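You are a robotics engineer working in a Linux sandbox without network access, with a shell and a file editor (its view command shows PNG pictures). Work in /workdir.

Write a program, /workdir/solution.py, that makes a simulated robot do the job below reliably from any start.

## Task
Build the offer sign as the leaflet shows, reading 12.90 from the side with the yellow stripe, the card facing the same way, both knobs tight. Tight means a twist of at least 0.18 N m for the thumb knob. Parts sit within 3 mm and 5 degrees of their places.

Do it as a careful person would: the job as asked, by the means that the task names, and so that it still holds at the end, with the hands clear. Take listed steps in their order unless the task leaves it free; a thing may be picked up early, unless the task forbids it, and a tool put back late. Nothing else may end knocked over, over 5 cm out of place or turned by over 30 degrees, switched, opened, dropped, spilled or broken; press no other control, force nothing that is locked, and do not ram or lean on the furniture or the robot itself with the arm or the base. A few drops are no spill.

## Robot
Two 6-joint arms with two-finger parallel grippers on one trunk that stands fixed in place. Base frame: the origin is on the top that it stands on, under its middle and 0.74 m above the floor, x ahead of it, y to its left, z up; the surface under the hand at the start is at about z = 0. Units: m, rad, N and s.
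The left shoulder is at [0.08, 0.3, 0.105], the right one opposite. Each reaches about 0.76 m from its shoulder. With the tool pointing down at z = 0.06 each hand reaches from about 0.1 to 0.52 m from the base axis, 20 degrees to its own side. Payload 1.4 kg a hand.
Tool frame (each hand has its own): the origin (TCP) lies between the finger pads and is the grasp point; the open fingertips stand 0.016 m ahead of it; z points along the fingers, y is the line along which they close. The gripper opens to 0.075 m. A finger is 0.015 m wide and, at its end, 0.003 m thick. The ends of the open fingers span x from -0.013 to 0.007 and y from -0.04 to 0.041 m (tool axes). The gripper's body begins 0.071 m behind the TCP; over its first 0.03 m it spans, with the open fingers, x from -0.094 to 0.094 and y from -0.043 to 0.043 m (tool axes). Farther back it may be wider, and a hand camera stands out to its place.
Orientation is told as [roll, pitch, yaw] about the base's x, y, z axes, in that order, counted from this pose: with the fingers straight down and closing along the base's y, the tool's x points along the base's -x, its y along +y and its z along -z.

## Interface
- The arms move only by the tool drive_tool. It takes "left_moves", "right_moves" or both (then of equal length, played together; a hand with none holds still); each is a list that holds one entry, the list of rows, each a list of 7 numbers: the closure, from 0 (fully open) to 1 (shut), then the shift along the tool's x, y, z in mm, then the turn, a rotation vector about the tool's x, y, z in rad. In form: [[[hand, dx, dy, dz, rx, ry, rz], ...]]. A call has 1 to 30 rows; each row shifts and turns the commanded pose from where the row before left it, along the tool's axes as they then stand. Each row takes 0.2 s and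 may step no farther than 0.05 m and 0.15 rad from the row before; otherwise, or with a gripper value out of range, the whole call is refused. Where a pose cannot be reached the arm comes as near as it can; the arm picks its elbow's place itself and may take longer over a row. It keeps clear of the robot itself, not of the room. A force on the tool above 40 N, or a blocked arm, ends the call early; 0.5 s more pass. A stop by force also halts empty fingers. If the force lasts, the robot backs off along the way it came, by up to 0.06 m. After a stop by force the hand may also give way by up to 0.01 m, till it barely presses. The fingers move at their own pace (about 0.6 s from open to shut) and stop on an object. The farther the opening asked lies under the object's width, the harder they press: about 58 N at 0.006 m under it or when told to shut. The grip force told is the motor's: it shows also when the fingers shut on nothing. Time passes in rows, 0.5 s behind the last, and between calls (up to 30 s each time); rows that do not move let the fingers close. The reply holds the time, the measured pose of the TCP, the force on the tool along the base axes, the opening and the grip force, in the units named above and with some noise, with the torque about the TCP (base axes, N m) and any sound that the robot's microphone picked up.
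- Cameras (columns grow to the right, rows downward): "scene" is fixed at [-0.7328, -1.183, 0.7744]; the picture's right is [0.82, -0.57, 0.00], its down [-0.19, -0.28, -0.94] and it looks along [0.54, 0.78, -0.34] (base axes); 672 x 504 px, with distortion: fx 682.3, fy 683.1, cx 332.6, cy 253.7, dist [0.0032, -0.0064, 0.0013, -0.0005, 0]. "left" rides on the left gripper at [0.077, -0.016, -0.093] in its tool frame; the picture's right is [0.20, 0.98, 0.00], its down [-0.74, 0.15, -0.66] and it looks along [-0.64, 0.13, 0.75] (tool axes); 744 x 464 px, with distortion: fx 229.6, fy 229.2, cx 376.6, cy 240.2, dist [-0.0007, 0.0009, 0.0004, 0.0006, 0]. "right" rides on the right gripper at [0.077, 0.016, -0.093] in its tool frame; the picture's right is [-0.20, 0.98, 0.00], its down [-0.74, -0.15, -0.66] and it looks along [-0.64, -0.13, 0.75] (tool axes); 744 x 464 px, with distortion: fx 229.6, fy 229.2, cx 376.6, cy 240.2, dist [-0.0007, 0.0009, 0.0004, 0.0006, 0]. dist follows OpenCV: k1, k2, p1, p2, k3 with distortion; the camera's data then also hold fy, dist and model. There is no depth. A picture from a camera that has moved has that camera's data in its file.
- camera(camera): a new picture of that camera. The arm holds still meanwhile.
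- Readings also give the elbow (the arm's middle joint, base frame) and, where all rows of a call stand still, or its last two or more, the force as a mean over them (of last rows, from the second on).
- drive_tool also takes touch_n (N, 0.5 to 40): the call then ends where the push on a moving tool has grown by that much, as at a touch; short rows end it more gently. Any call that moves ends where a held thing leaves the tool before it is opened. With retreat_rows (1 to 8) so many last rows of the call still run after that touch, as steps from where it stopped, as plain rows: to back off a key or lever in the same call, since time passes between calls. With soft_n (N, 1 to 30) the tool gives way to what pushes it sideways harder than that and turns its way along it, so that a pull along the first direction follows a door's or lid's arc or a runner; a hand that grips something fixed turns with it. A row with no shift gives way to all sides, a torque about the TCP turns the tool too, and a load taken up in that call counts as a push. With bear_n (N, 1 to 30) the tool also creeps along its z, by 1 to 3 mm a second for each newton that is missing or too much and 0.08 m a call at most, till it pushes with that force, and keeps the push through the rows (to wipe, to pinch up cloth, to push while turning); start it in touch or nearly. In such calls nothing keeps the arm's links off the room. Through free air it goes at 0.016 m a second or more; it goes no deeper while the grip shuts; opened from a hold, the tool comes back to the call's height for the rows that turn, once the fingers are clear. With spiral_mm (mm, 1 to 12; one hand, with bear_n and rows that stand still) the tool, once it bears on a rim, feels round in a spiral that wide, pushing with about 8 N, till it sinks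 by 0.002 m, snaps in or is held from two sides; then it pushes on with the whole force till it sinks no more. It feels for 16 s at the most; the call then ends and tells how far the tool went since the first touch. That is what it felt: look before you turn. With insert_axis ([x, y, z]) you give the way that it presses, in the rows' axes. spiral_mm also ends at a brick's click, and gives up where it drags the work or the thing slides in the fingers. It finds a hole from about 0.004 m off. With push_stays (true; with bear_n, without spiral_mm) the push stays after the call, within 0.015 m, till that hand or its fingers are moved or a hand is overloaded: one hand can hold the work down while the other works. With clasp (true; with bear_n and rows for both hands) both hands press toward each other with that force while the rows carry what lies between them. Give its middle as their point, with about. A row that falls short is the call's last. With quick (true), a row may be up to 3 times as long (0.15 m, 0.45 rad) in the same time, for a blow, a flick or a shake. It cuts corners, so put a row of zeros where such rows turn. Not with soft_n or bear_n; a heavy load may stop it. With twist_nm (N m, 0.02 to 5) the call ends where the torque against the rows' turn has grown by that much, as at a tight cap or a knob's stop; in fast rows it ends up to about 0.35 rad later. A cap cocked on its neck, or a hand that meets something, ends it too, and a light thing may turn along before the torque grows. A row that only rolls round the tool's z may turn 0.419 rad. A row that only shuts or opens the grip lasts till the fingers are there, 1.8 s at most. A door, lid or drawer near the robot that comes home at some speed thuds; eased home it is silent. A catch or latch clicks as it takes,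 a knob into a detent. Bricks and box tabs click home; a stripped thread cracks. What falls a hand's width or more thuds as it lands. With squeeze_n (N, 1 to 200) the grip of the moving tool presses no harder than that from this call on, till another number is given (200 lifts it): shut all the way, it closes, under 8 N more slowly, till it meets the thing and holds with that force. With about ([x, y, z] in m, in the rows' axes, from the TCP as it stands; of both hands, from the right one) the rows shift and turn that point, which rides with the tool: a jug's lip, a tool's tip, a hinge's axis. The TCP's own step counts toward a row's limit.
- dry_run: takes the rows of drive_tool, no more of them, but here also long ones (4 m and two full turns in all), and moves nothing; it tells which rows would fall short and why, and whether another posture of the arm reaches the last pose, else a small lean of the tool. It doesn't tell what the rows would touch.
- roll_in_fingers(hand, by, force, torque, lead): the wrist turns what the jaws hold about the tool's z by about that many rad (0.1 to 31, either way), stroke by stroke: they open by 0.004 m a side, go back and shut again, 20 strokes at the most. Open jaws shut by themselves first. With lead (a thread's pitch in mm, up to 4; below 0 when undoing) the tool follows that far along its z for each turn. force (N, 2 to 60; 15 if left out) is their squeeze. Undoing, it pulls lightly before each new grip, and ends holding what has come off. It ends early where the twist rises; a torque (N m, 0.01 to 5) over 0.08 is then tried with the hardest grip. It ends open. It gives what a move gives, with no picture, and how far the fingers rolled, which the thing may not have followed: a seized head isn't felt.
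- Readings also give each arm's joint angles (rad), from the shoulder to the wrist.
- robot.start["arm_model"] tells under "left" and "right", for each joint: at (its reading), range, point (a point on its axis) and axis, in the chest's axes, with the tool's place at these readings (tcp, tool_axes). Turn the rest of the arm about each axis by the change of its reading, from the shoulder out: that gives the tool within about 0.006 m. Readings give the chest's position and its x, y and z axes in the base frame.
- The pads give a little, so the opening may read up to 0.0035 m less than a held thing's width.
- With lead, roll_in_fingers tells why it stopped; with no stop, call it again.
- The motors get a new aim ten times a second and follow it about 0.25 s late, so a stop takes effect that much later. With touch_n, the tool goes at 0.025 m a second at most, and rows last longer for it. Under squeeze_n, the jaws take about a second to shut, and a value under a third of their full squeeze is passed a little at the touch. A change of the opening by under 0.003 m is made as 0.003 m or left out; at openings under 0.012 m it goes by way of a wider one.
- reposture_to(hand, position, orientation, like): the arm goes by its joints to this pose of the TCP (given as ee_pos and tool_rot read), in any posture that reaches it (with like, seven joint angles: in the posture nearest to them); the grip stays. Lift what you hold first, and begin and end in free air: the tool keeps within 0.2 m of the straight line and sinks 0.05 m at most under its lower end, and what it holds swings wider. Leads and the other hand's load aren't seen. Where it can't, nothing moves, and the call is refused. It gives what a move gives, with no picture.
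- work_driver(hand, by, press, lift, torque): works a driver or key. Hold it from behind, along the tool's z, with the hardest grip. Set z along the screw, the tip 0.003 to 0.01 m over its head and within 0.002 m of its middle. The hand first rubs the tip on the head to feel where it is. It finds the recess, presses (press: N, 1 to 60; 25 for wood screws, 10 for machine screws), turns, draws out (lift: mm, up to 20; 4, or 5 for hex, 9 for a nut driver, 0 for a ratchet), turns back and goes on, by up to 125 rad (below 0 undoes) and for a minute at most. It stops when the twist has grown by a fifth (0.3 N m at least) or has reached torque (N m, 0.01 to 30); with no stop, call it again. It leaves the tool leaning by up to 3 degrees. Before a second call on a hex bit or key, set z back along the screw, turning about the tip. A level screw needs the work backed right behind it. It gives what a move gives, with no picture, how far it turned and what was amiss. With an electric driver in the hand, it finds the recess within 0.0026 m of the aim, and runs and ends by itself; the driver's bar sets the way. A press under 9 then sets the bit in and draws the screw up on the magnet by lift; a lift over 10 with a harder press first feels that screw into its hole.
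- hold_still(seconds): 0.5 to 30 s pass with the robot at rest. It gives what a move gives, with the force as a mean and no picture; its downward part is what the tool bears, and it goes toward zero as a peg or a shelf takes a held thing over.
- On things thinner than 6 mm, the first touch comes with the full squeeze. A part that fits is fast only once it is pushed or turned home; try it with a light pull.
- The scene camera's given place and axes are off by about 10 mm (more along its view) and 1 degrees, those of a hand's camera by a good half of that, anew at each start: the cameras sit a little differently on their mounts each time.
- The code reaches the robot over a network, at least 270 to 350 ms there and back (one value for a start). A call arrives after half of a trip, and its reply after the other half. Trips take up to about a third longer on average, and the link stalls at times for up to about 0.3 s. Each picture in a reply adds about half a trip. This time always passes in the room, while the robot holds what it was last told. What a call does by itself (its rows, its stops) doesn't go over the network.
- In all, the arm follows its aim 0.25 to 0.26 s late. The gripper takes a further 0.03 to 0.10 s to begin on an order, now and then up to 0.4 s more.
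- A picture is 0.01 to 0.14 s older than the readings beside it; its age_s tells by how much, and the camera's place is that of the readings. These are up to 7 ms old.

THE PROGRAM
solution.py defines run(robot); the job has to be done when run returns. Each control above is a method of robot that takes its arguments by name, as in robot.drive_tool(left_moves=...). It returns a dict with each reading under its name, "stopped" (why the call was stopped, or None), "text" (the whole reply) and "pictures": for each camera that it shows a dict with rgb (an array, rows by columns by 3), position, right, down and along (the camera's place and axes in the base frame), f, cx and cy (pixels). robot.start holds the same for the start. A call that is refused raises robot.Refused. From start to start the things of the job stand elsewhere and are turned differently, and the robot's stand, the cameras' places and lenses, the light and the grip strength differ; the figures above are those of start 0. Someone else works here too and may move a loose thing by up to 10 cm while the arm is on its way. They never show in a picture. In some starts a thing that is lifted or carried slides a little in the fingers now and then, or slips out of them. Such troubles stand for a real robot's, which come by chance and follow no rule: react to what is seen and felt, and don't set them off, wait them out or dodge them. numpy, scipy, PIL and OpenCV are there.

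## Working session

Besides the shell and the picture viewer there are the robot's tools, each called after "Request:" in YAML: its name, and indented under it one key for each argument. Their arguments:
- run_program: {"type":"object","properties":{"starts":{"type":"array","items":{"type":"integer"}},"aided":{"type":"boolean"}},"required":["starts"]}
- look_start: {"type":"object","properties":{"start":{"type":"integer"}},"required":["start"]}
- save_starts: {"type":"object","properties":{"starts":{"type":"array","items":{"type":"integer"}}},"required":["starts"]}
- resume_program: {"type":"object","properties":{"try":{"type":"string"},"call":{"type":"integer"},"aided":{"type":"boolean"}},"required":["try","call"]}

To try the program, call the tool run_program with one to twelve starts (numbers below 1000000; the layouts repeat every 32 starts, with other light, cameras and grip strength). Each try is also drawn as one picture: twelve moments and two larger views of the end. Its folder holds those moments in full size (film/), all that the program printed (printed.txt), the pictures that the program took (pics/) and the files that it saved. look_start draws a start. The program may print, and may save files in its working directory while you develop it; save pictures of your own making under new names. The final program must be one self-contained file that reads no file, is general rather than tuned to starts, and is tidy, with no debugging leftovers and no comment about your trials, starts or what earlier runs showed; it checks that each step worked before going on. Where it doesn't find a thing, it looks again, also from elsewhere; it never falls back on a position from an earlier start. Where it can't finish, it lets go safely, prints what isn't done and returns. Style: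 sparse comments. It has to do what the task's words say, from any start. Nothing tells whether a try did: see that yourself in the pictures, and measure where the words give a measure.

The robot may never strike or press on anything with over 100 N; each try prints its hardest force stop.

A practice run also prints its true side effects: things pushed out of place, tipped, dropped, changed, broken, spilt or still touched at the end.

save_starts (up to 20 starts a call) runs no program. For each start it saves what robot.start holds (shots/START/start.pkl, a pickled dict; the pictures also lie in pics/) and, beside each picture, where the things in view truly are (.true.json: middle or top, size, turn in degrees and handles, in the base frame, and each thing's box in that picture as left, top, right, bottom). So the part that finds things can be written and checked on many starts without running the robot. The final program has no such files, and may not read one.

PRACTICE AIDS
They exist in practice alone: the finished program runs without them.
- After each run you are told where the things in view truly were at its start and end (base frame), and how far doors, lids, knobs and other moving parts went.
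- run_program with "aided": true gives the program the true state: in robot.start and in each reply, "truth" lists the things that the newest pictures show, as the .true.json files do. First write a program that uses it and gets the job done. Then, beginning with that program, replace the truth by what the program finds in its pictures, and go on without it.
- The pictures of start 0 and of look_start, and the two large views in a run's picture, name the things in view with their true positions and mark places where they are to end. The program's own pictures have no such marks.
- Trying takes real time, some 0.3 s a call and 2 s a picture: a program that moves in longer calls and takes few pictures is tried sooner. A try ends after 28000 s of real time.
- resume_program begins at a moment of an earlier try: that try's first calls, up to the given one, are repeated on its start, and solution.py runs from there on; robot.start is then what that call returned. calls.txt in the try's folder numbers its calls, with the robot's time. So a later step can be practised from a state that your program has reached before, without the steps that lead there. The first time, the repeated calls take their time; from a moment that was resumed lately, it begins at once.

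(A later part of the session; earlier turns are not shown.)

```bash
cd /workdir && grep "trouble\|found\|wiggled" runs/028*/log.txt | cut -c5-200
```

```text
/028_start27/log.txt: 519  wiggled 0.0226 card rail bel [-0.0, 0.6, 162.6] tilt [-4.7, -0.6] yaw 0.0 err [-0.0, 2.6, -1.4] 1.0 t1 hand [-80.6, -0.2, 72.8]
/028_start27/log.txt: 520  wiggled 0.0193 card rail bel [-0.3, 0.8, 159.3] tilt [-3.2, 2.8] yaw 0.3 err [-0.3, 1.8, -1.7] 1.3 t1 hand [-80.9, 0.6, 72.7]
/028_start27/log.txt: 521  wiggled 0.0166 card rail bel [-0.1, 1.5, 156.6] tilt [-5.2, 4.0] yaw -0.1 err [-1.1, 3.5, -1.4] 0.9 t1 hand [-81.5, -1.1, 73.5]
/028_start27/log.txt: 522  wiggled 0.0117 card rail bel [-0.3, -0.6, 151.7] tilt [0.2, 5.8] yaw -0.2 err [-0.3, 1.4, -1.3] 0.8 t1 hand [-80.7, 1.0, 73.0]
/028_start27/log.txt: 523  wiggled 0.0069 card rail bel [-0.1, 1.3, 146.9] tilt [0.1, 1.4] yaw 0.3 err [-0.1, 3.3, -1.1] 1.3 t1 hand [-80.5, -0.9, 73.1]
/028_start27/log.txt: 524  wiggled 0.0024 card rail bel [0.3, 0.5, 142.4] tilt [0.5, -2.7] yaw 0.1 err [0.3, 2.5, -0.6] 1.1 t1 hand [-79.8, -0.1, 73.2]
/028_start27/log.txt: 526  wiggled 0.0145 card rail bel [-0.5, 0.9, 129.5] tilt [-3.9, -0.7] yaw 0.0 err [-0.5, 1.9, -1.5] 1.0 t1 hand [-81.0, 0.5, 73.1]
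/028_start27/log.txt: 527  wiggled 0.0131 card rail bel [0.2, 0.5, 128.1] tilt [-4.0, -4.8] yaw 0.1 err [0.2, 2.5, -1.9] 1.1 t1 hand [-80.7, -0.1, 72.2]
/028_start27/log.txt: 528  wiggled 0.0088 card rail bel [-0.4, 1.6, 123.8] tilt [-1.5, -3.0] yaw 0.3 err [-0.4, 2.6, -1.2] 1.3 t1 hand [-80.7, -0.2, 73.2]
/028_start27/log.txt: 529  wiggled 0.0065 card rail bel [-0.1, 1.5, 121.5] tilt [-1.2, -2.8] yaw 0.2 err [-0.1, 2.5, -1.5] 1.2 t1 hand [-80.8, -0.1, 72.8]
/028_start27/log.txt: 530  wiggled 0.0035 card rail bel [-0.2, 0.9, 118.5] tilt [-3.0, -4.9] yaw -0.0 err [-0.2, 1.9, -1.5] 1.0 t1 hand [-80.7, 0.5, 72.8]
/028_start27/log.txt: 531  wiggled -0.0007 card rail bel [-0.1, 1.7, 114.3] tilt [-0.3, -1.4] yaw 0.2 err [-0.1, 2.7, -1.7] 1.2 t1 hand [-80.8, -0.3, 72.6]
/028_start27/log.txt: 533  wiggled 0.003 card rail bel [0.3, -0.2, 107.0] tilt [-1.8, -2.7] yaw -0.0 err [0.3, 0.8, -2.0] 1.0 t1 hand [-80.7, 1.6, 72.1]
/028_start27/log.txt: 534  wiggled 0.0028 card rail bel [-0.3, 2.3, 106.8] tilt [-6.5, 1.7] yaw 0.2 err [-0.3, 3.3, -1.2] 1.2 t1 hand [-80.7, -0.9, 73.1]
/028_start27/log.txt: 631  wiggled 0.0088 top rail bel [0.4, -3.5, 191.8] tilt [-2.4, -0.5] yaw 179.9 err [4.4, 0.5, 0.8] 0.9 t1 hand [-53.4, 1.9, 71.5]
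/028_start27/log.txt: 632  wiggled 0.0083 top rail bel [2.9, -0.7, 191.3] tilt [-8.1, -7.7] yaw -179.8 err [4.9, 2.3, 0.3] 1.2 t1 hand [-53.5, 0.2, 70.7]
/028_start27/log.txt: 633  wiggled 0.0099 top rail bel [-1.0, -0.5, 192.9] tilt [-5.8, -5.2] yaw 180.0 err [4.0, 2.5, 1.9] 1.0 t1 hand [-52.9, -0.1, 72.5]
/028_start27/log.txt: 634  wiggled 0.0097 top rail bel [2.4, -3.8, 192.7] tilt [-14.2, 0.5] yaw 179.9 err [4.4, 2.2, 0.7] 0.9 t1 hand [-53.6, 0.2, 71.4]
/028_start27/log.txt: 634 trouble: the top rail does not go in None top rail bel [2.4, -3.8, 192.7] tilt [-14.2, 0.5] yaw 179.9 err [4.4, 2.2, 0.7] 0.9 t1 hand [-53.6, 0.2, 71.4]
/028_start27/log.txt: 676  wiggled 0.0155 top rail bel [2.1, 3.8, 183.5] tilt [-13.2, -2.9] yaw -179.4 err [1.1, 6.8, -2.5] 2.6 t2 hand [-51.3, -2.8, 74.9]
/028_start27/log.txt: 677  wiggled 0.0167 top rail bel [4.2, -1.4, 184.7] tilt [-12.7, -8.2] yaw 179.8 err [2.2, 3.6, -2.3] 1.8 t2 hand [-50.4, 0.3, 74.1]
/028_start27/log.txt: 678  wiggled 0.016 top rail bel [-0.0, 1.8, 184.0] tilt [-10.4, -3.2] yaw -179.7 err [2.0, 4.8, -3.0] 2.3 t2 hand [-51.1, -0.8, 73.8]
/028_start27/log.txt: 678 trouble: the top rail does not go in None top rail bel [-0.0, 1.8, 184.0] tilt [-10.4, -3.2] yaw -179.7 err [2.0, 4.8, -3.0] 2.3 t2 hand [-51.1, -0.8, 73.8]
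/028_start27/log.txt: 704  wiggled 0.0014 top rail bel [0.4, 2.4, 184.4] tilt [-1.8, -2.2] yaw -179.4 err [0.4, 6.4, -2.6] 2.6 t2 hand [-51.4, -2.1, 75.0]
/028_start27/log.txt: 706  wiggled 0.0153 top rail bel [1.8, 3.3, 183.3] tilt [-11.8, -5.0] yaw -179.5 err [0.8, 6.3, -2.7] 2.5 t3 hand [-51.3, -2.0, 74.7]
/028_start27/log.txt: 707  wiggled 0.0157 top rail bel [1.9, 2.3, 183.7] tilt [-7.8, -5.4] yaw -179.5 err [0.9, 6.3, -2.3] 2.5 t2 hand [-50.9, -2.0, 74.9]
/028_start27/log.txt: 708  wiggled 0.0164 top rail bel [1.5, -0.6, 184.4] tilt [-6.6, -11.8] yaw 179.9 err [1.5, 4.4, -1.6] 1.9 t3 hand [-50.0, -0.2, 74.9]
/028_start27/log.txt: 708 trouble: the top rail does not go in None top rail bel [1.5, -0.6, 184.4] tilt [-6.6, -11.8] yaw 179.9 err [1.5, 4.4, -1.6] 1.9 t3 hand [-50.0, -0.2, 74.9]
/028_start27/log.txt: 735  wiggled 0.0079 top rail bel [0.6, -2.9, 190.9] tilt [-5.6, -4.3] yaw 179.7 err [4.6, 5.1, -2.1] 1.7 t2 hand [-50.3, -0.6, 74.9]
/028_start27/log.txt: 736  wiggled 0.0078 top rail bel [0.1, -0.1, 190.8] tilt [-5.5, -3.0] yaw 179.9 err [5.1, 4.9, -2.2] 1.9 t2 hand [-49.9, -0.4, 74.5]
/028_start27/log.txt: 737  wiggled 0.0054 top rail bel [-0.2, 3.8, 188.4] tilt [-1.8, -2.7] yaw -179.5 err [4.8, 6.8, -2.6] 2.5 t2 hand [-50.5, -2.2, 74.4]
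/028_start27/log.txt: 738  wiggled 0.004 top rail bel [1.4, -1.5, 187.0] tilt [-3.7, -6.3] yaw 179.7 err [4.4, 5.5, -2.0] 1.7 t2 hand [-50.3, -0.9, 75.2]
/028_start27/log.txt: 739  wiggled 0.0023 top rail bel [1.1, -1.1, 185.3] tilt [-1.6, -2.0] yaw 179.8 err [5.1, 3.9, -2.7] 1.8 t2 hand [-50.3, 0.6, 74.2]
/028_start27/log.txt: 741  wiggled 0.0146 top rail bel [2.9, -0.1, 182.6] tilt [-16.5, -2.9] yaw 179.9 err [4.9, 4.9, -2.4] 1.9 t3 hand [-50.3, -0.3, 74.5]
/028_start27/log.txt: 742  wiggled 0.0147 top rail bel [1.7, 3.5, 182.7] tilt [-8.7, -6.1] yaw -179.6 err [4.7, 6.5, -3.3] 2.4 t3 hand [-51.1, -1.8, 74.1]
/028_start27/log.txt: 743  wiggled 0.0151 top rail bel [2.7, -0.1, 183.1] tilt [-8.6, -4.9] yaw -179.9 err [5.7, 3.9, -2.9] 2.1 t3 hand [-50.1, 0.7, 73.5]
/028_start27/log.txt: 743 trouble: the top rail does not go in None top rail bel [2.7, -0.1, 183.1] tilt [-8.6, -4.9] yaw -179.9 err [5.7, 3.9, -2.9] 2.1 t3 hand [-50.1, 0.7, 73.5]
/028_start28/log.txt: 607  wiggled -0.0021 top rail bel [0.3, 0.9, 180.9] tilt [2.7, 3.3] yaw -179.9 err [1.3, 0.9, -0.1] 1.1 t1 hand [-52.2, 0.1, 71.2]
/028_start28/log.txt: 820  wiggled 0.0056 knob bel [99.2, 2.1, 194.6] tilt [19.4, -12.9] yaw 179.9 err [1.2, 0.1, 0.6] 35.9 t1 hand [1.5, 1.2, 19.5]
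/028_start28/log.txt: 821  wiggled 0.002 knob bel [100.7, -0.1, 191.0] tilt [-0.3, -3.7] yaw -179.7 err [0.7, -0.1, 1.0] 36.3 t0 hand [1.6, 0.8, 19.9]
/028_start29/log.txt: 215  wiggled 0.008 post bel [100.3, 1.8, 122.0] tilt [-13.8, -13.5] yaw -90.1 err [-0.7, 0.8, 1.0] -0.1 t1 hand [1.4, -0.8, 11.8]
/028_start29/log.txt: 216  wiggled 0.008 post bel [101.9, 0.1, 122.0] tilt [-8.3, -10.0] yaw -90.3 err [0.9, -1.9, 1.0] -0.3 t1 hand [2.8, 1.9, 10.8]
/028_start29/log.txt: 217  wiggled 0.0044 post bel [98.9, -0.3, 118.4] tilt [-8.1, 2.6] yaw -90.0 err [-0.1, -0.3, 1.4] 0.0 t0 hand [2.2, 0.3, 11.8]
/028_start29/log.txt: 218  wiggled 0.0009 post bel [100.4, 0.8, 114.9] tilt [1.5, 3.5] yaw -90.4 err [-0.6, 0.8, 0.9] -0.4 t0 hand [1.4, -0.7, 11.7]
/028_start29/log.txt: 257  wiggled -0.0026 tile rail bel [-0.1, 0.1, 159.4] tilt [2.5, 6.8] yaw -179.7 err [0.9, 0.1, -0.6] 0.3 t1 hand [70.2, -0.0, 69.0]
/028_start29/log.txt: 930  wiggled 0.0014 knob bel [100.0, -0.1, 190.4] tilt [0.7, 4.0] yaw 30.0 err [-0.0, -0.1, 0.4] -27.0 t0 hand [-0.3, -0.2, 12.6]
/028_start31/log.txt: 202 trouble: the top rail is not where it was None tile rail bel [-320.4, -30.5, 7.0] tilt [0.5, 0.3] yaw -165.9 err [-0.4, -0.5, 0.0] 0.1 t0
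/028_start31/log.txt: 219 found None top rail bel [-327.4, 162.3, 5.9] tilt [0.5, -0.1] yaw 0.2 err [-1.4, -0.7, -0.1] 0.2 t0
/028_start31/log.txt: 547  wiggled 0.0028 tile 1 bel [-63.2, -2.1, 75.8] tilt [3.2, -3.2] yaw 0.7 err [-1.2, -3.1, 1.8] 0.7 t1 hand [18.1, -2.8, 19.5]
/028_start31/log.txt: 676  wiggled 0.0007 card rail bel [-0.1, 0.6, 165.7] tilt [-1.3, -3.0] yaw 0.3 err [-0.1, 0.6, -0.3] 0.3 t0 hand [-10.9, 0.1, 19.1]
/028_start31/log.txt: 764  wiggled -0.0009 top rail bel [-0.9, -0.0, 182.1] tilt [3.6, -1.0] yaw -179.9 err [0.1, -0.0, 0.1] 0.1 t1 hand [2.9, 0.3, 16.5]
/028_start31/log.txt: 808  wiggled 0.0013 knob bel [-98.7, 0.8, 190.3] tilt [-5.3, -6.1] yaw 149.9 err [0.3, -0.2, -0.7] 37.9 t6 hand [-2.4, 0.4, 15.9]
/028_start31/log.txt:1013  wiggled 0.0059 knob bel [98.6, 1.5, 194.9] tilt [15.6, -4.9] yaw 30.0 err [1.6, 0.5, 0.9] -10.0 t2 hand [0.2, 1.5, 11.7]
/028_start31/log.txt:1014  wiggled 0.0059 knob bel [98.3, 0.1, 194.9] tilt [17.8, -5.0] yaw 30.0 err [1.3, 0.1, 0.9] -10.0 t2 hand [0.3, 1.0, 11.7]
/028_start31/log.txt:1015  wiggled 0.0059 knob bel [99.2, 0.3, 194.9] tilt [15.1, -3.0] yaw 29.8 err [1.2, -0.7, 0.9] -9.2 t2 hand [0.0, 0.3, 11.8]
/028_start31/log.txt:1015 trouble: the knob does not go in None knob bel [99.2, 0.3, 194.9] tilt [15.1, -3.0] yaw 29.8 err [1.2, -0.7, 0.9] -9.2 t2 hand [0.0, 0.3, 11.8]
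/028_start31/log.txt:1041  wiggled 0.0016 knob bel [101.0, 0.5, 190.6] tilt [3.3, 4.6] yaw 30.0 err [1.0, 0.5, 0.6] -11.0 t0 hand [0.6, 1.3, 11.1]
/028_start36/log.txt: 147 found None top rail bel [-266.9, 299.4, 6.0] tilt [-0.3, -0.3] yaw 70.4 err [0.1, 2.4, 0.0] -0.6 t0
/028_start36/log.txt: 175 found None top rail bel [-229.4, 235.0, 6.0] tilt [0.1, -0.1] yaw -106.9 err [-1.4, 1.0, -6.0] 0.1 t90
/028_start36/log.txt: 575 trouble: the top rail is not where it was None card bel [-15.6, 133.4, 43.0] tilt [1.2, 3.5] yaw -1.7 err [-0.6, 0.4, -0.0] 0.3 t0
/028_start36/log.txt: 593 found None top rail bel [-229.3, 234.8, 12.0] tilt [958.4, -285.4] yaw 73.4 err [-1.3, 0.8, -0.0] 0.4 t90
/028_start36/log.txt: 619  wiggled 0.0068 card bel [-1.0, 0.9, 143.9] tilt [16.0, -6.8] yaw -0.6 err [4.0, 0.9, 0.9] -0.6 t1 hand [32.2, 0.8, 5.7]
/028_start36/log.txt: 620  wiggled 0.0072 card bel [-1.5, -0.1, 144.4] tilt [20.7, -10.9] yaw -0.4 err [4.5, -0.1, 1.4] -0.4 t2 hand [31.7, -0.2, 6.2]
/028_start36/log.txt: 621  wiggled 0.0074 card bel [-1.3, 0.4, 144.5] tilt [15.3, -14.2] yaw -0.2 err [3.7, 0.4, 1.5] -0.2 t1 hand [32.5, 0.3, 6.3]
/028_start36/log.txt: 621 trouble: the card does not go in None card bel [-1.3, 0.4, 144.5] tilt [15.3, -14.2] yaw -0.2 err [3.7, 0.4, 1.5] -0.2 t1 hand [32.5, 0.3, 6.3]
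/028_start36/log.txt: 645  wiggled 0.0019 card bel [0.2, 1.0, 139.0] tilt [1.3, 2.3] yaw 0.1 err [1.2, 1.0, -0.0] 0.1 t1 hand [32.0, 0.9, 4.6]
/028_start36/log.txt: 676 found None top rail bel [-196.9, 200.5, 12.0] tilt [970.9, -239.7] yaw 76.1 err [-0.9, 0.5, -0.0] 0.1 t90
/028_start36/log.txt: 716 found None top rail bel [-179.6, 122.5, 5.9] tilt [0.2, 0.5] yaw 69.5
/028_start36/log.txt: 732 trouble: the top rail is not where it was None top rail bel [-118.7, 137.3, 114.3] tilt [241.5, -16.7] yaw 56.6
/028_start36/log.txt: 732 trouble: the top rail is not where it was None top rail bel [-118.7, 137.3, 114.3] tilt [241.5, -16.7] yaw 56.6
/028_start36/log.txt: 752 found None top rail bel [-153.5, 134.4, 5.9] tilt [0.3, 0.3] yaw 47.8 err [-0.5, 0.4, -0.1] -0.2 t180
/028_start36/log.txt: 785  wiggled 0.0058 top rail bel [0.3, 0.9, 173.8] tilt [3.1, -11.2] yaw -0.0 err [-1.7, -0.1, 0.8] -0.0 t180 hand [30.5, -0.2, 4.0]
/028_start36/log.txt: 786  wiggled 0.0056 top rail bel [0.5, 1.3, 173.6] tilt [4.5, -16.7] yaw -0.2 err [-0.5, 0.3, 0.6] -0.2 t180 hand [29.4, 0.2, 4.3]
/028_start36/log.txt: 787  wiggled 0.0059 top rail bel [-0.3, 2.1, 173.9] tilt [4.2, -17.0] yaw 0.0 err [-1.3, 0.1, 0.9] 0.0 t180 hand [30.2, 0.0, 4.2]
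/028_start36/log.txt: 787 trouble: the top rail does not go in None top rail bel [-0.3, 2.1, 173.9] tilt [4.2, -17.0] yaw 0.0 err [-1.3, 0.1, 0.9] 0.0 t180 hand [30.2, 0.0, 4.2]
/028_start36/log.txt: 811  wiggled 0.006 top rail bel [1.1, 1.9, 174.0] tilt [4.6, -15.3] yaw -0.5 err [0.1, 0.9, 1.0] -0.5 t180 hand [29.1, 0.7, 4.5]
/028_start36/log.txt: 812  wiggled 0.0063 top rail bel [-0.9, 0.7, 174.3] tilt [6.2, -12.8] yaw 0.1 err [-0.9, -0.3, 1.3] 0.1 t180 hand [30.0, -0.6, 4.3]
/028_start36/log.txt: 813  wiggled 0.0063 top rail bel [0.5, 1.6, 174.3] tilt [11.7, -12.8] yaw -0.3 err [-0.5, 0.6, 1.3] -0.3 t180 hand [29.6, 0.4, 4.5]
/028_start36/log.txt: 813 trouble: the top rail does not go in None top rail bel [0.5, 1.6, 174.3] tilt [11.7, -12.8] yaw -0.3 err [-0.5, 0.6, 1.3] -0.3 t180 hand [29.6, 0.4, 4.5]
/028_start36/log.txt: 838  wiggled 0.0061 top rail bel [0.8, 0.6, 174.1] tilt [-1.2, -9.1] yaw 0.1 err [-0.2, 0.6, 1.1] 0.1 t180 hand [29.2, 0.5, 4.1]
/028_start36/log.txt: 839  wiggled 0.0059 top rail bel [1.5, 0.6, 173.9] tilt [3.0, -10.6] yaw -0.1 err [-0.5, -0.4, 0.9] -0.1 t180 hand [29.4, -0.5, 3.8]
/028_start36/log.txt: 840  wiggled 0.0058 top rail bel [-0.7, 0.7, 173.8] tilt [2.1, -18.1] yaw 0.3 err [-0.7, 0.7, 0.8] -0.7 t180 hand [29.5, 0.6, 3.7]
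/028_start36/log.txt: 840 trouble: the top rail does not go in None top rail bel [-0.7, 0.7, 173.8] tilt [2.1, -18.1] yaw 0.3 err [-0.7, 0.7, 0.8] -0.7 t180 hand [29.5, 0.6, 3.7]
/028_start36/log.txt: 857  wiggled 0.0039 top rail bel [-1.0, 1.1, 186.9] tilt [2.6, 3.1] yaw -0.0 err [-2.0, 0.1, 0.9] -0.0 t179 hand [30.1, -0.0, 3.4]
/028_start36/log.txt: 858  wiggled 0.0009 top rail bel [-0.8, 0.3, 183.9] tilt [2.8, -4.9] yaw 0.2 err [-1.8, 0.3, 1.9] 0.2 t179 hand [30.3, 0.2, 4.4]
/028_start36/log.txt: 860  wiggled 0.0056 top rail bel [0.4, 1.5, 173.6] tilt [9.2, -10.7] yaw -0.3 err [-0.6, 0.5, 0.6] -0.3 t180 hand [28.7, 0.4, 3.8]
/028_start36/log.txt: 861  wiggled 0.0058 top rail bel [-2.6, -0.3, 173.8] tilt [10.1, -10.2] yaw 0.4 err [-2.6, -0.3, 0.8] 0.4 t180 hand [30.6, -0.4, 3.0]
/028_start36/log.txt: 862  wiggled 0.0058 top rail bel [-0.4, 0.6, 173.8] tilt [9.6, -4.8] yaw 0.4 err [-1.4, 0.6, 0.8] 0.4 t180 hand [29.5, 0.5, 3.6]
/028_start36/log.txt: 862 trouble: the top rail does not go in None top rail bel [-0.4, 0.6, 173.8] tilt [9.6, -4.8] yaw 0.4 err [-1.4, 0.6, 0.8] 0.4 t180 hand [29.5, 0.5, 3.6]
/028_start36/log.txt: 896 trouble: the top rail is not where it was None top rail bel [-73.1, -63.7, 196.2] tilt [215.4, -130.4] yaw -15.9
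/028_start36/log.txt: 896 trouble: the top rail is not where it was None top rail bel [-73.1, -63.7, 196.2] tilt [215.4, -130.4] yaw -15.9
/028_start36/log.txt: 917 found None top rail bel [-114.7, -62.3, 6.0] tilt [1.5, -0.3] yaw 174.0 err [0.3, -0.3, 0.0] 0.0 t0
/028_start36/log.txt: 956  wiggled 0.0023 top rail bel [-1.1, 0.1, 185.3] tilt [-0.9, -4.9] yaw -180.0 err [-2.1, 0.1, -0.7] 0.0 t1 hand [82.3, -0.1, -14.2]
/028_start38/log.txt: 162 found None knob bel [-170.2, 378.1, 10.1] tilt [-0.7, 1.3] yaw -166.4 err [-0.5, 1.9, 0.1] 28.6 t0
/028_start38/log.txt: 168 trouble: the knob is not where it was None knob bel [-170.2, 378.1, 10.1] tilt [-0.7, 1.3] yaw -166.4 err [-0.5, 2.0, 0.1] 28.6 t0
/028_start38/log.txt: 189 found None knob bel [-170.6, 377.9, 10.1] tilt [-0.6, 1.2] yaw -6.5 err [-0.9, 1.7, 0.1] 8.5 t0
/028_start38/log.txt: 219 found None knob bel [-162.5, 279.8, 10.1] tilt [-0.3, 0.7] yaw -138.5 err [0.1, 1.2, 0.1] -36.5 t0
/028_start38/log.txt: 715  wiggled 0.0119 card rail bel [-2.4, -0.4, 151.9] tilt [-3.1, 1.2] yaw 179.8 err [-2.4, 1.0, -5.1] 0.8 t2 hand [-65.8, 1.0, 92.4]
/028_start38/log.txt: 716  wiggled 0.0092 card rail bel [-2.4, -0.9, 149.2] tilt [1.5, 2.1] yaw 179.6 err [-2.4, 0.5, -5.8] 0.6 t3 hand [-66.4, 0.5, 91.9]
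/028_start38/log.txt: 717  wiggled 0.0059 card rail bel [-2.4, 0.7, 145.9] tilt [1.6, -1.1] yaw 179.8 err [-3.8, 2.1, -5.1] -0.2 t3 hand [-65.0, 2.1, 91.3]
/028_start38/log.txt: 718  wiggled 0.0013 card rail bel [-2.4, -1.3, 141.3] tilt [-2.7, 2.3] yaw 179.7 err [-2.4, 0.1, -6.7] 0.7 t2 hand [-67.0, 0.1, 91.3]
/028_start38/log.txt: 720  wiggled 0.024 card rail bel [-1.6, -1.9, 139.0] tilt [4.3, 2.7] yaw -179.8 err [-3.0, -0.5, -3.0] 0.2 t1 hand [-63.8, -0.4, 93.3]
/028_start38/log.txt: 721  wiggled 0.0207 card rail bel [-1.4, 0.3, 135.7] tilt [1.8, 1.2] yaw -180.0 err [-2.1, 1.0, -2.3] 0.0 t1 hand [-63.9, 1.0, 94.4]
/028_start38/log.txt: 722  wiggled 0.0163 card rail bel [-1.5, -0.0, 131.3] tilt [1.4, -3.7] yaw 179.9 err [-3.0, 1.4, -2.7] -0.1 t1 hand [-63.6, 1.4, 93.5]
/028_start38/log.txt: 723  wiggled 0.0139 card rail bel [-1.9, -1.9, 128.9] tilt [3.9, 0.9] yaw -179.8 err [-2.6, 0.2, -2.1] 0.2 t1 hand [-63.4, 0.3, 94.2]
/028_start38/log.txt: 724  wiggled 0.0108 card rail bel [-0.6, 0.4, 125.8] tilt [1.8, 1.9] yaw -179.8 err [-2.8, 1.1, -2.2] 0.2 t1 hand [-63.4, 1.2, 94.0]
/028_start38/log.txt: 725  wiggled 0.0075 card rail bel [-1.3, 0.4, 122.5] tilt [3.7, -0.4] yaw -179.9 err [-3.4, 1.1, -1.5] 0.1 t1 hand [-62.4, 1.1, 93.9]
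/028_start38/log.txt: 726  wiggled 0.0045 card rail bel [-1.8, -1.4, 119.5] tilt [4.0, 2.2] yaw -179.8 err [-2.5, -0.7, -2.5] 0.2 t1 hand [-63.8, -0.6, 94.0]
/028_start38/log.txt: 727  wiggled 0.0011 card rail bel [-1.0, 1.0, 116.1] tilt [1.7, 0.7] yaw -179.9 err [-3.8, 2.4, -1.9] 0.1 t1 hand [-62.5, 2.5, 93.4]
/028_start38/log.txt: 729  wiggled 0.0033 card rail bel [-2.2, -0.7, 107.3] tilt [8.9, -0.5] yaw -179.9 err [-2.9, -0.0, -1.7] 0.1 t1 hand [-63.0, 0.0, 94.2]
/028_start38/log.txt: 730  wiggled 0.001 card rail bel [-2.6, 1.9, 105.0] tilt [4.3, 6.7] yaw 180.0 err [-4.0, 1.9, -2.0] -0.0 t1 hand [-62.5, 2.0, 93.2]
/028_start38/log.txt: 766  wiggled 0.0013 card bel [-0.4, 3.7, 137.7] tilt [1.4, 14.2] yaw -0.4 err [-1.8, 3.7, 1.7] -0.4 t1 hand [-40.7, 3.1, 46.6]
/028_start38/log.txt:1056 trouble: the knob is not where it was None knob bel [-162.9, 281.5, 11.2] tilt [-1.1, 2.9] yaw -137.9 err [-0.3, 2.9, 1.2] -35.9 t0
/028_start38/log.txt:1076 found None knob bel [-162.9, 279.6, 10.1] tilt [-0.2, 1.4] yaw 130.1 err [-0.3, 1.0, 0.1] -37.9 t0
/028_start38/log.txt:1105 found None knob bel [-165.2, 237.2, 13.8] tilt [-60.6, 998.2] yaw -176.5 err [-0.4, -2.5, -0.2] -2.5 t90
/028_start38/log.txt:1177  wiggled 0.0066 knob bel [100.8, 0.8, 195.6] tilt [8.1, -23.7] yaw 149.9 err [0.4, -0.6, 1.6] -17.1 t178 hand [-0.2, 0.8, 15.9]
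/028_start38/log.txt:1178  wiggled 0.0054 knob bel [98.2, 0.2, 194.4] tilt [0.0, -10.9] yaw 150.3 err [-0.8, 0.2, 0.4] -17.7 t179 hand [-1.4, -0.6, 15.6]
/028_start38/log.txt:1179  wiggled 0.0064 knob bel [100.5, 1.2, 195.4] tilt [7.1, -25.3] yaw 150.2 err [0.8, -0.9, 1.4] -17.8 t178 hand [-0.4, 1.3, 15.9]
/028_start38/log.txt:1179 trouble: the knob does not go in None knob bel [100.5, 1.2, 195.4] tilt [7.1, -25.3] yaw 150.2 err [0.8, -0.9, 1.4] -17.8 t178 hand [-0.4, 1.3, 15.9]
/028_start38/log.txt:1199  wiggled 0.0042 knob bel [100.7, 0.6, 193.2] tilt [6.9, -14.4] yaw 149.9 err [1.0, -0.1, -0.8] -17.1 t177 hand [-0.3, 1.0, 15.4]
/028_start38/log.txt:1200  wiggled 0.0034 knob bel [100.2, 0.6, 192.4] tilt [-1.1, -4.9] yaw 150.3 err [0.5, 1.3, -1.6] -17.7 t178 hand [-1.0, -0.1, 14.3]
/028_start38/log.txt:1201  wiggled 0.0043 knob bel [96.5, 0.6, 193.3] tilt [6.5, -23.8] yaw 150.6 err [0.3, 0.6, -0.7] -17.4 t177 hand [-0.2, 0.0, 15.1]
/028_start38/log.txt:1201 trouble: the knob does not go in None knob bel [96.5, 0.6, 193.3] tilt [6.5, -23.8] yaw 150.6 err [0.3, 0.6, -0.7] -17.4 t177 hand [-0.2, 0.0, 15.1]
/028_start38/log.txt:1223  wiggled 0.0049 knob bel [101.5, 0.6, 193.9] tilt [-12.1, -9.9] yaw -179.7 err [-0.4, 0.6, -0.1] -16.7 t178 hand [-1.2, 0.1, 14.9]
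/028_start38/log.txt:1224  wiggled 0.0048 knob bel [98.0, 1.5, 193.8] tilt [-12.3, -10.1] yaw -179.2 err [-0.3, 0.8, -0.2] -17.2 t178 hand [-1.3, 0.2, 14.7]
/028_start38/log.txt:1225  wiggled 0.0045 knob bel [100.6, 1.6, 193.5] tilt [-9.2, -12.8] yaw -179.7 err [0.9, 0.9, -0.5] -17.7 t178 hand [-1.6, 1.4, 14.5]
/028_start38/log.txt:1225 trouble: the knob does not go in None knob bel [100.6, 1.6, 193.5] tilt [-9.2, -12.8] yaw -179.7 err [0.9, 0.9, -0.5] -17.7 t178 hand [-1.6, 1.4, 14.5]
/028_start38/log.txt:1256  wiggled 0.0048 knob bel [99.0, 0.9, 193.8] tilt [-5.9, -13.4] yaw -179.8 err [0.1, 0.9, -0.2] -16.8 t177 hand [-1.0, 1.0, 14.6]
/028_start38/log.txt:1257  wiggled 0.0051 knob bel [100.3, 0.3, 194.1] tilt [-9.7, -13.2] yaw -179.6 err [-0.1, 0.3, 0.1] -17.6 t177 hand [-0.7, 0.9, 15.2]
/028_start38/log.txt:1258  wiggled 0.0051 knob bel [99.3, 1.9, 194.1] tilt [-8.4, -12.9] yaw -179.3 err [0.3, 0.5, 0.1] -17.3 t177 hand [-0.8, 1.3, 15.1]
/028_start38/log.txt:1258 trouble: the knob does not go in None knob bel [99.3, 1.9, 194.1] tilt [-8.4, -12.9] yaw -179.3 err [0.3, 0.5, 0.1] -17.3 t177 hand [-0.8, 1.3, 15.1]
/028_start38/log.txt:1333 trouble: the knob is not where it was None knob bel [100.0, 0.0, 189.0] tilt [0.0, 0.0] yaw 150.0
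/028_start38/log.txt:1333 trouble: the knob is not where it was None knob bel [100.0, 0.0, 189.0] tilt [0.0, 0.0] yaw 150.0
/028_start38/log.txt:1401 found None knob bel [107.7, 270.6, 10.0] tilt [-0.3, 0.1] yaw -41.6 err [0.3, 1.9, -0.0] -16.6 t0
/028_start54/log.txt: 416  wiggled 0.0041 tile 9 bel [28.3, 0.1, 77.2] tilt [-19.4, -6.2] yaw -0.0 err [0.3, -0.9, 1.2] -1.0 t1 hand [17.0, 0.7, 26.1]
/028_start54/log.txt: 417  wiggled 0.0041 tile 9 bel [28.4, 0.8, 77.2] tilt [-17.6, -3.0] yaw -0.1 err [-0.6, -0.2, 1.2] -1.1 t1 hand [16.2, 0.0, 26.3]
/028_start54/log.txt: 418  wiggled 0.0042 tile 9 bel [28.0, 0.5, 77.3] tilt [-19.3, -5.5] yaw 0.3 err [-0.0, -0.5, 1.3] -0.7 t1 hand [16.7, 0.3, 26.3]
/028_start54/log.txt: 418 trouble: the tile 9 does not go in None tile 9 bel [28.0, 0.5, 77.3] tilt [-19.3, -5.5] yaw 0.3 err [-0.0, -0.5, 1.3] -0.7 t1 hand [16.7, 0.3, 26.3]
/028_start54/log.txt: 479  wiggled 0.0024 tile 9 bel [21.7, -1.0, 75.5] tilt [9.5, 1.5] yaw 0.5 err [-1.3, -2.0, 2.5] 0.5 t0 hand [-9.8, -2.5, 27.9]
/028_start54/log.txt: 546  wiggled 0.0023 tile 1 bel [-61.2, -1.0, 75.3] tilt [-2.0, 7.5] yaw 0.1 err [-0.2, -1.0, 1.3] 0.1 t1 hand [-11.2, 1.1, 27.5]
/028_start55/log.txt: 721 trouble: out of the right arm's reach None knob bel [-99.5, 0.4, 189.9] tilt [7.2, 5.0] yaw -144.6 err [0.5, 0.4, 0.9] -11.6 t0
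```

```bash
cd /workdir && sed -n '/===== the card rail/,$p' runs/028_start27/log.txt | cut -c1-210
```

```text
===== the card rail call 458 cpu 100 clock 1042.0
 459 plan [0.8934 1.     1.     0.    ] card rail bel [-386.4, 67.1, 10.2] tilt [2.5, -2.4] yaw 14.3 err [-1.4, 1.1, 0.2] 0.3 t0
 466 check [0.7241 0.9231 0.7   ] card rail bel [-386.4, 67.2, 10.2] tilt [2.4, -2.4] yaw 14.3 err [-1.4, 1.2, 0.2] 0.3 t0
 468 check [0.8058 0.9048 0.6552] card rail bel [-386.4, 67.2, 10.2] tilt [2.4, -2.4] yaw 14.2 err [-1.4, 1.2, 0.2] 0.2 t0
 470 at 0.6875 card rail bel [-386.4, 67.2, 10.2] tilt [2.6, -2.3] yaw 14.3 err [-1.4, 1.2, 0.2] 0.3 t0
 474 gap 0.0236
 476 lifted 0.7838 card rail bel [-386.3, 64.7, 35.9] tilt [28.0, 19.4] yaw 14.4 err [-2.3, 0.7, -2.1] -0.6 t1 hand [-82.1, -1.4, 75.1]
 478 watch 2.4909
 482 both [0.9341 0.4359] card rail bel [1.2, 3.7, 234.0] tilt [-56.8, -10.5] yaw 1.1 err [0.2, 1.7, -1.0] 0.1 t3 hand [-80.1, -0.9, 73.3]
 485 both [0.7378 0.8286] card rail bel [0.7, -0.3, 201.7] tilt [19.3, 2.3] yaw -0.1 err [0.7, 1.7, 0.7] 0.9 t1 hand [-79.7, -0.4, 73.2]
 493 both [0.8182 0.8286] card rail bel [-0.2, -0.5, 192.9] tilt [21.0, 7.7] yaw 0.1 err [-0.2, 1.5, -0.1] 1.1 t1 hand [-80.5, 0.3, 73.6]
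 501 both [0.8193 0.8286] card rail bel [1.4, 0.0, 196.1] tilt [9.9, 1.6] yaw 0.1 err [0.4, 2.0, -0.9] 1.1 t1 hand [-80.1, -0.1, 72.9]
 509 both [0.8373 0.8571] card rail bel [0.6, 2.2, 197.3] tilt [8.1, -1.2] yaw 0.5 err [-0.4, 2.2, -0.7] 1.5 t1 hand [-80.4, 0.2, 73.6]
 516 down 0.083 -0.0071 card rail bel [1.6, -0.9, 179.9] tilt [14.5, 8.1] yaw -0.1 err [-0.4, 3.1, -1.1] 1.9 t1 hand [-80.7, -0.7, 73.4]
 517 down 0.061 0.0027 card rail bel [3.7, 1.4, 167.7] tilt [-12.9, -3.5] yaw -0.0 err [-1.3, 4.4, -1.3] 2.0 t2 hand [-81.6, -2.0, 73.7]
 518 down 0.036 0.0281 card rail bel [4.5, 2.3, 168.0] tilt [-61.1, -27.8] yaw 0.2 err [-0.5, 3.3, -3.0] 1.2 t5 hand [-82.1, -0.8, 71.9]
 519  wiggled 0.0226 card rail bel [-0.0, 0.6, 162.6] tilt [-4.7, -0.6] yaw 0.0 err [-0.0, 2.6, -1.4] 1.0 t1 hand [-80.6, -0.2, 72.8]
 520  wiggled 0.0193 card rail bel [-0.3, 0.8, 159.3] tilt [-3.2, 2.8] yaw 0.3 err [-0.3, 1.8, -1.7] 1.3 t1 hand [-80.9, 0.6, 72.7]
 521  wiggled 0.0166 card rail bel [-0.1, 1.5, 156.6] tilt [-5.2, 4.0] yaw -0.1 err [-1.1, 3.5, -1.4] 0.9 t1 hand [-81.5, -1.1, 73.5]
 522  wiggled 0.0117 card rail bel [-0.3, -0.6, 151.7] tilt [0.2, 5.8] yaw -0.2 err [-0.3, 1.4, -1.3] 0.8 t1 hand [-80.7, 1.0, 73.0]
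 523  wiggled 0.0069 card rail bel [-0.1, 1.3, 146.9] tilt [0.1, 1.4] yaw 0.3 err [-0.1, 3.3, -1.1] 1.3 t1 hand [-80.5, -0.9, 73.1]
 524  wiggled 0.0024 card rail bel [0.3, 0.5, 142.4] tilt [0.5, -2.7] yaw 0.1 err [0.3, 2.5, -0.6] 1.1 t1 hand [-79.8, -0.1, 73.2]
 525 down 0.011 0.0165 card rail bel [0.6, 1.4, 131.5] tilt [-19.2, -6.1] yaw 0.2 err [-0.4, 2.4, -2.5] 1.2 t2 hand [-81.6, 0.0, 72.2]
 526  wiggled 0.0145 card rail bel [-0.5, 0.9, 129.5] tilt [-3.9, -0.7] yaw 0.0 err [-0.5, 1.9, -1.5] 1.0 t1 hand [-81.0, 0.5, 73.1]
 527  wiggled 0.0131 card rail bel [0.2, 0.5, 128.1] tilt [-4.0, -4.8] yaw 0.1 err [0.2, 2.5, -1.9] 1.1 t1 hand [-80.7, -0.1, 72.2]
 528  wiggled 0.0088 card rail bel [-0.4, 1.6, 123.8] tilt [-1.5, -3.0] yaw 0.3 err [-0.4, 2.6, -1.2] 1.3 t1 hand [-80.7, -0.2, 73.2]
 529  wiggled 0.0065 card rail bel [-0.1, 1.5, 121.5] tilt [-1.2, -2.8] yaw 0.2 err [-0.1, 2.5, -1.5] 1.2 t1 hand [-80.8, -0.1, 72.8]
 530  wiggled 0.0035 card rail bel [-0.2, 0.9, 118.5] tilt [-3.0, -4.9] yaw -0.0 err [-0.2, 1.9, -1.5] 1.0 t1 hand [-80.7, 0.5, 72.8]
 531  wiggled -0.0007 card rail bel [-0.1, 1.7, 114.3] tilt [-0.3, -1.4] yaw 0.2 err [-0.1, 2.7, -1.7] 1.2 t1 hand [-80.8, -0.3, 72.6]
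 532 down 0.000 0.0049 card rail bel [1.0, 0.9, 108.9] tilt [-8.0, -2.9] yaw 0.1 err [-0.0, 1.9, -2.1] 1.1 t2 hand [-81.0, 0.5, 72.3]
 533  wiggled 0.003 card rail bel [0.3, -0.2, 107.0] tilt [-1.8, -2.7] yaw -0.0 err [0.3, 0.8, -2.0] 1.0 t1 hand [-80.7, 1.6, 72.1]
 534  wiggled 0.0028 card rail bel [-0.3, 2.3, 106.8] tilt [-6.5, 1.7] yaw 0.2 err [-0.3, 3.3, -1.2] 1.2 t1 hand [-80.7, -0.9, 73.1]
 538 both [0.8968 0.8269] card rail bel [0.4, 0.4, 105.3] tilt [-2.6, -1.5] yaw -0.5 err [0.4, 0.4, 1.3] -0.5 t0
===== the card call 538 cpu 108 clock 1256.5
 538 plan [ 0.184 -1.     1.     0.   ] card bel [-5.1, 199.8, 43.0] tilt [0.4, 2.8] yaw -2.3 err [-0.1, 0.8, 0.0] -0.3 t0
 545 check [1.] card bel [-5.1, 199.8, 43.0] tilt [0.4, 2.8] yaw -2.3 err [-0.1, 0.8, 0.0] -0.3 t0
 547 check [1.] card bel [-5.1, 199.8, 43.0] tilt [0.5, 2.9] yaw -2.3 err [-0.1, 0.8, 0.0] -0.3 t0
 549 at 0.9024 card bel [-5.1, 199.8, 43.0] tilt [0.4, 2.9] yaw -2.3 err [-0.1, 0.8, 0.0] -0.3 t0
 552 gap 0.0034
 554 lifted 1.0 card bel [-4.8, 199.3, 66.8] tilt [-38.2, 11.9] yaw -2.6 err [0.2, 0.3, 0.8] -0.6 t1 hand [33.9, 0.7, 6.2]
 556 watch 2.1329
 560 both [0.8729 0.85  ] card bel [0.4, 0.5, 147.0] tilt [24.9, 11.1] yaw 0.6 err [0.4, 0.5, -1.0] 0.6 t2 hand [33.0, 0.5, 7.3]
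 563 both [0.8908 0.7   ] card bel [1.5, 1.2, 148.1] tilt [-8.9, 2.2] yaw -0.3 err [0.5, 0.2, -0.9] 0.7 t0 hand [32.5, 0.2, 7.4]
 570 both [0.9076 0.75  ] card bel [0.6, 1.5, 149.1] tilt [-1.2, -0.2] yaw -0.4 err [0.6, 0.5, -0.9] 0.6 t0 hand [32.6, 0.6, 7.5]
 571 down 0.000 0.0001 card bel [-0.1, -0.6, 136.0] tilt [4.0, -2.2] yaw 0.1 err [-0.1, 0.4, 0.0] 0.1 t1 hand [33.6, 0.5, 8.1]
 575 both [0.9394 0.8039] card bel [-0.3, 0.2, 135.4] tilt [-1.6, -1.9] yaw 0.1 err [-0.3, 0.2, -0.6] 0.1 t0
===== the top rail call 575 cpu 112 clock 1327.4
 575 plan [1.078 1.    1.    0.   ] top rail bel [-370.0, 269.7, 5.9] tilt [-0.7, 0.8] yaw -92.3 err [-2.0, 0.7, -0.1] -0.3 t0
 583 check [0.9155] top rail bel [-370.0, 269.8, 5.9] tilt [-0.6, 0.8] yaw -92.3 err [-2.0, 0.8, -0.1] -0.3 t0
 585 check [0.9636] top rail bel [-370.0, 269.8, 5.9] tilt [-0.6, 0.7] yaw -92.3 err [-2.0, 0.8, -0.1] -0.3 t0
 587 at 1.0 top rail bel [-370.0, 269.8, 5.9] tilt [-0.6, 0.7] yaw -92.3 err [-2.0, 0.8, -0.1] -0.3 t0
 591 gap 0.0232
 593 lifted 1.0 top rail bel [-370.6, 270.2, 31.4] tilt [1.7, -2.4] yaw -92.3 err [-0.6, 4.2, 4.4] -0.3 t1 hand [-50.3, -0.6, 71.2]
 595 watch 2.6752
 599 both [0.9062 1.    ] top rail bel [-1.7, 5.0, 219.5] tilt [17.6, -1.2] yaw -178.3 err [1.3, 1.0, -0.5] 0.7 t1 hand [-53.5, 0.8, 71.0]
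 602 both [0.3368 0.9286] top rail bel [3.8, 0.1, 192.6] tilt [7.9, 4.9] yaw 179.6 err [1.8, 2.1, -0.4] 0.6 t0 hand [-53.5, -0.4, 71.1]
 610 both [0.5638 1.    ] top rail bel [2.5, 0.3, 199.1] tilt [-13.7, -0.2] yaw 179.8 err [3.5, 1.3, 1.1] 0.8 t1 hand [-54.3, 0.0, 71.0]
 615 both [0.6452 0.7826] top rail bel [1.0, 1.2, 196.1] tilt [4.4, 2.6] yaw -179.8 err [5.0, 2.2, 1.1] 0.2 t0 hand [-53.3, -0.3, 70.7]
 623 both [0.6739 0.92  ] top rail bel [1.2, -0.1, 195.3] tilt [4.3, -1.5] yaw -179.8 err [4.2, 1.9, 0.3] 1.2 t1 hand [-54.0, 0.5, 71.3]
 630 down 0.015 0.0114 top rail bel [3.8, 1.3, 194.4] tilt [-31.8, -11.9] yaw -179.8 err [4.8, 1.3, 0.4] 1.2 t3 hand [-53.6, 1.1, 70.7]
 631  wiggled 0.0088 top rail bel [0.4, -3.5, 191.8] tilt [-2.4, -0.5] yaw 179.9 err [4.4, 0.5, 0.8] 0.9 t1 hand [-53.4, 1.9, 71.5]
 632  wiggled 0.0083 top rail bel [2.9, -0.7, 191.3] tilt [-8.1, -7.7] yaw -179.8 err [4.9, 2.3, 0.3] 1.2 t1 hand [-53.5, 0.2, 70.7]
 633  wiggled 0.0099 top rail bel [-1.0, -0.5, 192.9] tilt [-5.8, -5.2] yaw 180.0 err [4.0, 2.5, 1.9] 1.0 t1 hand [-52.9, -0.1, 72.5]
 634  wiggled 0.0097 top rail bel [2.4, -3.8, 192.7] tilt [-14.2, 0.5] yaw 179.9 err [4.4, 2.2, 0.7] 0.9 t1 hand [-53.6, 0.2, 71.4]
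 634 trouble: the top rail does not go in None top rail bel [2.4, -3.8, 192.7] tilt [-14.2, 0.5] yaw 179.9 err [4.4, 2.2, 0.7] 0.9 t1 hand [-53.6, 0.2, 71.4]
 637 both [0.7634 0.9167] top rail bel [1.7, -3.9, 193.7] tilt [-0.4, 6.6] yaw 180.0 err [4.7, 3.1, -0.3] 1.0 t1 hand [-53.6, -0.0, 70.8]
 641 watch 2.6959
 645 both [0.625  0.7692] top rail bel [-0.9, -3.9, 232.1] tilt [-55.2, -5.0] yaw 179.6 err [3.1, 3.1, 5.1] 0.6 t2 hand [-53.7, 0.0, 71.0]
 648 both [0.7065 0.9615] top rail bel [2.2, 0.5, 191.1] tilt [40.0, -2.6] yaw -180.0 err [3.2, 2.5, -0.9] 1.0 t1 hand [-53.9, 0.4, 71.5]
 656 both [0.9043 1.    ] top rail bel [0.9, 0.9, 195.7] tilt [4.5, 0.2] yaw -179.5 err [3.9, 3.9, -1.3] 1.5 t1 hand [-53.5, -0.4, 71.2]
 662 both [0.9263 1.    ] top rail bel [0.8, 1.0, 196.3] tilt [3.2, -2.1] yaw -179.6 err [3.8, 4.0, -2.7] 1.4 t1 hand [-54.0, -0.1, 71.0]
 668 both [0.9681 1.    ] top rail bel [-1.7, 0.5, 191.8] tilt [54.4, -7.4] yaw -179.7 err [2.3, 3.5, -2.2] 1.3 t2 hand [-50.1, 0.4, 74.1]
 674 down 0.015 0.0027 top rail bel [1.5, 0.2, 185.7] tilt [-5.3, -4.7] yaw 179.9 err [2.5, 4.2, -1.3] 1.9 t2 hand [-49.4, -0.3, 74.6]
 675 down 0.000 0.0138 top rail bel [5.5, 1.8, 181.8] tilt [-40.0, -18.8] yaw 180.0 err [2.5, 4.8, -2.2] 2.0 t4 hand [-50.3, -0.8, 73.9]
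 676  wiggled 0.0155 top rail bel [2.1, 3.8, 183.5] tilt [-13.2, -2.9] yaw -179.4 err [1.1, 6.8, -2.5] 2.6 t2 hand [-51.3, -2.8, 74.9]
 677  wiggled 0.0167 top rail bel [4.2, -1.4, 184.7] tilt [-12.7, -8.2] yaw 179.8 err [2.2, 3.6, -2.3] 1.8 t2 hand [-50.4, 0.3, 74.1]
 678  wiggled 0.016 top rail bel [-0.0, 1.8, 184.0] tilt [-10.4, -3.2] yaw -179.7 err [2.0, 4.8, -3.0] 2.3 t2 hand [-51.1, -0.8, 73.8]
 678 trouble: the top rail does not go in None top rail bel [-0.0, 1.8, 184.0] tilt [-10.4, -3.2] yaw -179.7 err [2.0, 4.8, -3.0] 2.3 t2 hand [-51.1, -0.8, 73.8]
 681 both [0.9462 0.9615] top rail bel [0.0, 0.7, 194.8] tilt [1.6, 3.3] yaw -179.8 err [2.0, 4.7, -2.2] 2.2 t2 hand [-50.0, -0.7, 74.3]
 685 watch 2.6519
 689 both [0.8152 0.8148] top rail bel [-10.1, 3.6, 227.7] tilt [-37.9, -1.5] yaw -178.0 err [-8.1, 7.6, 3.7] 4.0 t2 hand [-50.0, -1.0, 75.0]
 692 both [0.9348 0.96  ] top rail bel [9.0, 0.9, 189.0] tilt [40.7, -0.1] yaw 178.9 err [2.0, 3.9, -2.0] 1.9 t1 hand [-50.1, 0.4, 74.8]
 698 both [0.9468 0.9615] top rail bel [0.3, -1.4, 197.0] tilt [-2.2, 1.2] yaw 179.7 err [2.3, 4.6, -2.0] 1.7 t2 hand [-49.7, -0.4, 74.2]
 702 both [0.9677 0.9615] top rail bel [-0.2, 0.4, 197.0] tilt [1.2, -0.8] yaw -179.9 err [1.8, 4.4, -2.0] 2.1 t2 hand [-50.0, -0.1, 74.3]
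 703 down 0.015 0.0032 top rail bel [1.8, 0.8, 186.2] tilt [-5.7, -1.3] yaw -180.0 err [1.8, 3.8, -1.8] 2.0 t2 hand [-49.8, 0.4, 74.5]
 704  wiggled 0.0014 top rail bel [0.4, 2.4, 184.4] tilt [-1.8, -2.2] yaw -179.4 err [0.4, 6.4, -2.6] 2.6 t2 hand [-51.4, -2.1, 75.0]
 705 down 0.000 0.0135 top rail bel [5.5, 0.4, 181.5] tilt [-36.8, -13.9] yaw 180.0 err [1.5, 3.4, -2.5] 2.0 t4 hand [-50.7, 0.8, 74.2]
 706  wiggled 0.0153 top rail bel [1.8, 3.3, 183.3] tilt [-11.8, -5.0] yaw -179.5 err [0.8, 6.3, -2.7] 2.5 t3 hand [-51.3, -2.0, 74.7]
 707  wiggled 0.0157 top rail bel [1.9, 2.3, 183.7] tilt [-7.8, -5.4] yaw -179.5 err [0.9, 6.3, -2.3] 2.5 t2 hand [-50.9, -2.0, 74.9]
 708  wiggled 0.0164 top rail bel [1.5, -0.6, 184.4] tilt [-6.6, -11.8] yaw 179.9 err [1.5, 4.4, -1.6] 1.9 t3 hand [-50.0, -0.2, 74.9]
 708 trouble: the top rail does not go in None top rail bel [1.5, -0.6, 184.4] tilt [-6.6, -11.8] yaw 179.9 err [1.5, 4.4, -1.6] 1.9 t3 hand [-50.0, -0.2, 74.9]
 711 both [0.9348 0.9615] top rail bel [3.3, -0.7, 198.7] tilt [-5.2, -17.7] yaw -180.0 err [2.3, 4.3, -2.3] 2.0 t2 hand [-50.0, 0.1, 73.9]
 714 watch 2.6673
 718 both [0.828  0.6154] top rail bel [-4.9, 1.4, 229.9] tilt [-36.4, -10.1] yaw -178.3 err [-4.9, 8.4, 3.9] 3.7 t2 hand [-50.0, -0.7, 74.4]
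 721 both [0.8632 1.    ] top rail bel [12.3, -2.4, 190.8] tilt [35.1, 3.7] yaw 178.1 err [5.3, 4.6, -3.2] 2.1 t1 hand [-50.0, -0.4, 74.6]
 729 both [0.8737 0.9615] top rail bel [0.5, 1.4, 198.5] tilt [-3.9, -2.0] yaw -179.8 err [5.5, 4.4, -2.5] 2.2 t2 hand [-49.9, 0.2, 74.1]
 733 both [0.8936 0.96  ] top rail bel [-0.2, 0.0, 197.6] tilt [0.5, -1.8] yaw 180.0 err [4.8, 5.0, -2.4] 2.0 t2 hand [-50.3, -0.5, 74.7]
 734 down 0.015 0.0092 top rail bel [2.3, 1.3, 192.2] tilt [-19.7, -9.0] yaw 180.0 err [5.3, 4.3, -2.8] 2.0 t3 hand [-50.3, 0.3, 73.9]
 735  wiggled 0.0079 top rail bel [0.6, -2.9, 190.9] tilt [-5.6, -4.3] yaw 179.7 err [4.6, 5.1, -2.1] 1.7 t2 hand [-50.3, -0.6, 74.9]
 736  wiggled 0.0078 top rail bel [0.1, -0.1, 190.8] tilt [-5.5, -3.0] yaw 179.9 err [5.1, 4.9, -2.2] 1.9 t2 hand [-49.9, -0.4, 74.5]
 737  wiggled 0.0054 top rail bel [-0.2, 3.8, 188.4] tilt [-1.8, -2.7] yaw -179.5 err [4.8, 6.8, -2.6] 2.5 t2 hand [-50.5, -2.2, 74.4]
 738  wiggled 0.004 top rail bel [1.4, -1.5, 187.0] tilt [-3.7, -6.3] yaw 179.7 err [4.4, 5.5, -2.0] 1.7 t2 hand [-50.3, -0.9, 75.2]
 739  wiggled 0.0023 top rail bel [1.1, -1.1, 185.3] tilt [-1.6, -2.0] yaw 179.8 err [5.1, 3.9, -2.7] 1.8 t2 hand [-50.3, 0.6, 74.2]
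 740 down 0.000 0.0125 top rail bel [6.1, 2.0, 180.5] tilt [-39.6, -18.0] yaw 179.9 err [5.1, 5.0, -2.5] 1.9 t4 hand [-50.5, -0.4, 74.2]
 741  wiggled 0.0146 top rail bel [2.9, -0.1, 182.6] tilt [-16.5, -2.9] yaw 179.9 err [4.9, 4.9, -2.4] 1.9 t3 hand [-50.3, -0.3, 74.5]
 742  wiggled 0.0147 top rail bel [1.7, 3.5, 182.7] tilt [-8.7, -6.1] yaw -179.6 err [4.7, 6.5, -3.3] 2.4 t3 hand [-51.1, -1.8, 74.1]
 743  wiggled 0.0151 top rail bel [2.7, -0.1, 183.1] tilt [-8.6, -4.9] yaw -179.9 err [5.7, 3.9, -2.9] 2.1 t3 hand [-50.1, 0.7, 73.5]
 743 trouble: the top rail does not go in None top rail bel [2.7, -0.1, 183.1] tilt [-8.6, -4.9] yaw -179.9 err [5.7, 3.9, -2.9] 2.1 t3 hand [-50.1, 0.7, 73.5]
 746 both [0.871  0.9615] top rail bel [3.0, 0.7, 199.0] tilt [-11.6, -5.9] yaw -179.9 err [5.0, 4.7, -2.0] 2.1 t3 hand [-50.2, 0.0, 74.2]
Traceback (most recent call last):
  File "solution.py", line 2821, in drive_steps
    step();dump(job,'s%d.pkl'%k,None if k==0 else 3)
    ~~~~^^
  File "solution.py", line 2605, in fit_rail
    self.install(rail, rail_seats(self.base, rail.shape, drops))
    ~~~~~~~~~~~~^^^^^^^^^^^^^^^^^^^^^^^^^^^^^^^^^^^^^^^^^^^^^^^^
  File "solution.py", line 2573, in install
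    self.carry(thing, plan, seats)
    ~~~~~~~~~~^^^^^^^^^^^^^^^^^^^^
  File "solution.py", line 2546, in carry
    self.put_away(arm)
    ~~~~~~~~~~~~~^^^^^
  File "solution.py", line 2514, in put_away
    raise Failure(f"there is no place to set the {thing.name} down")
<run_path>.Failure: there is no place to set the top rail down
```

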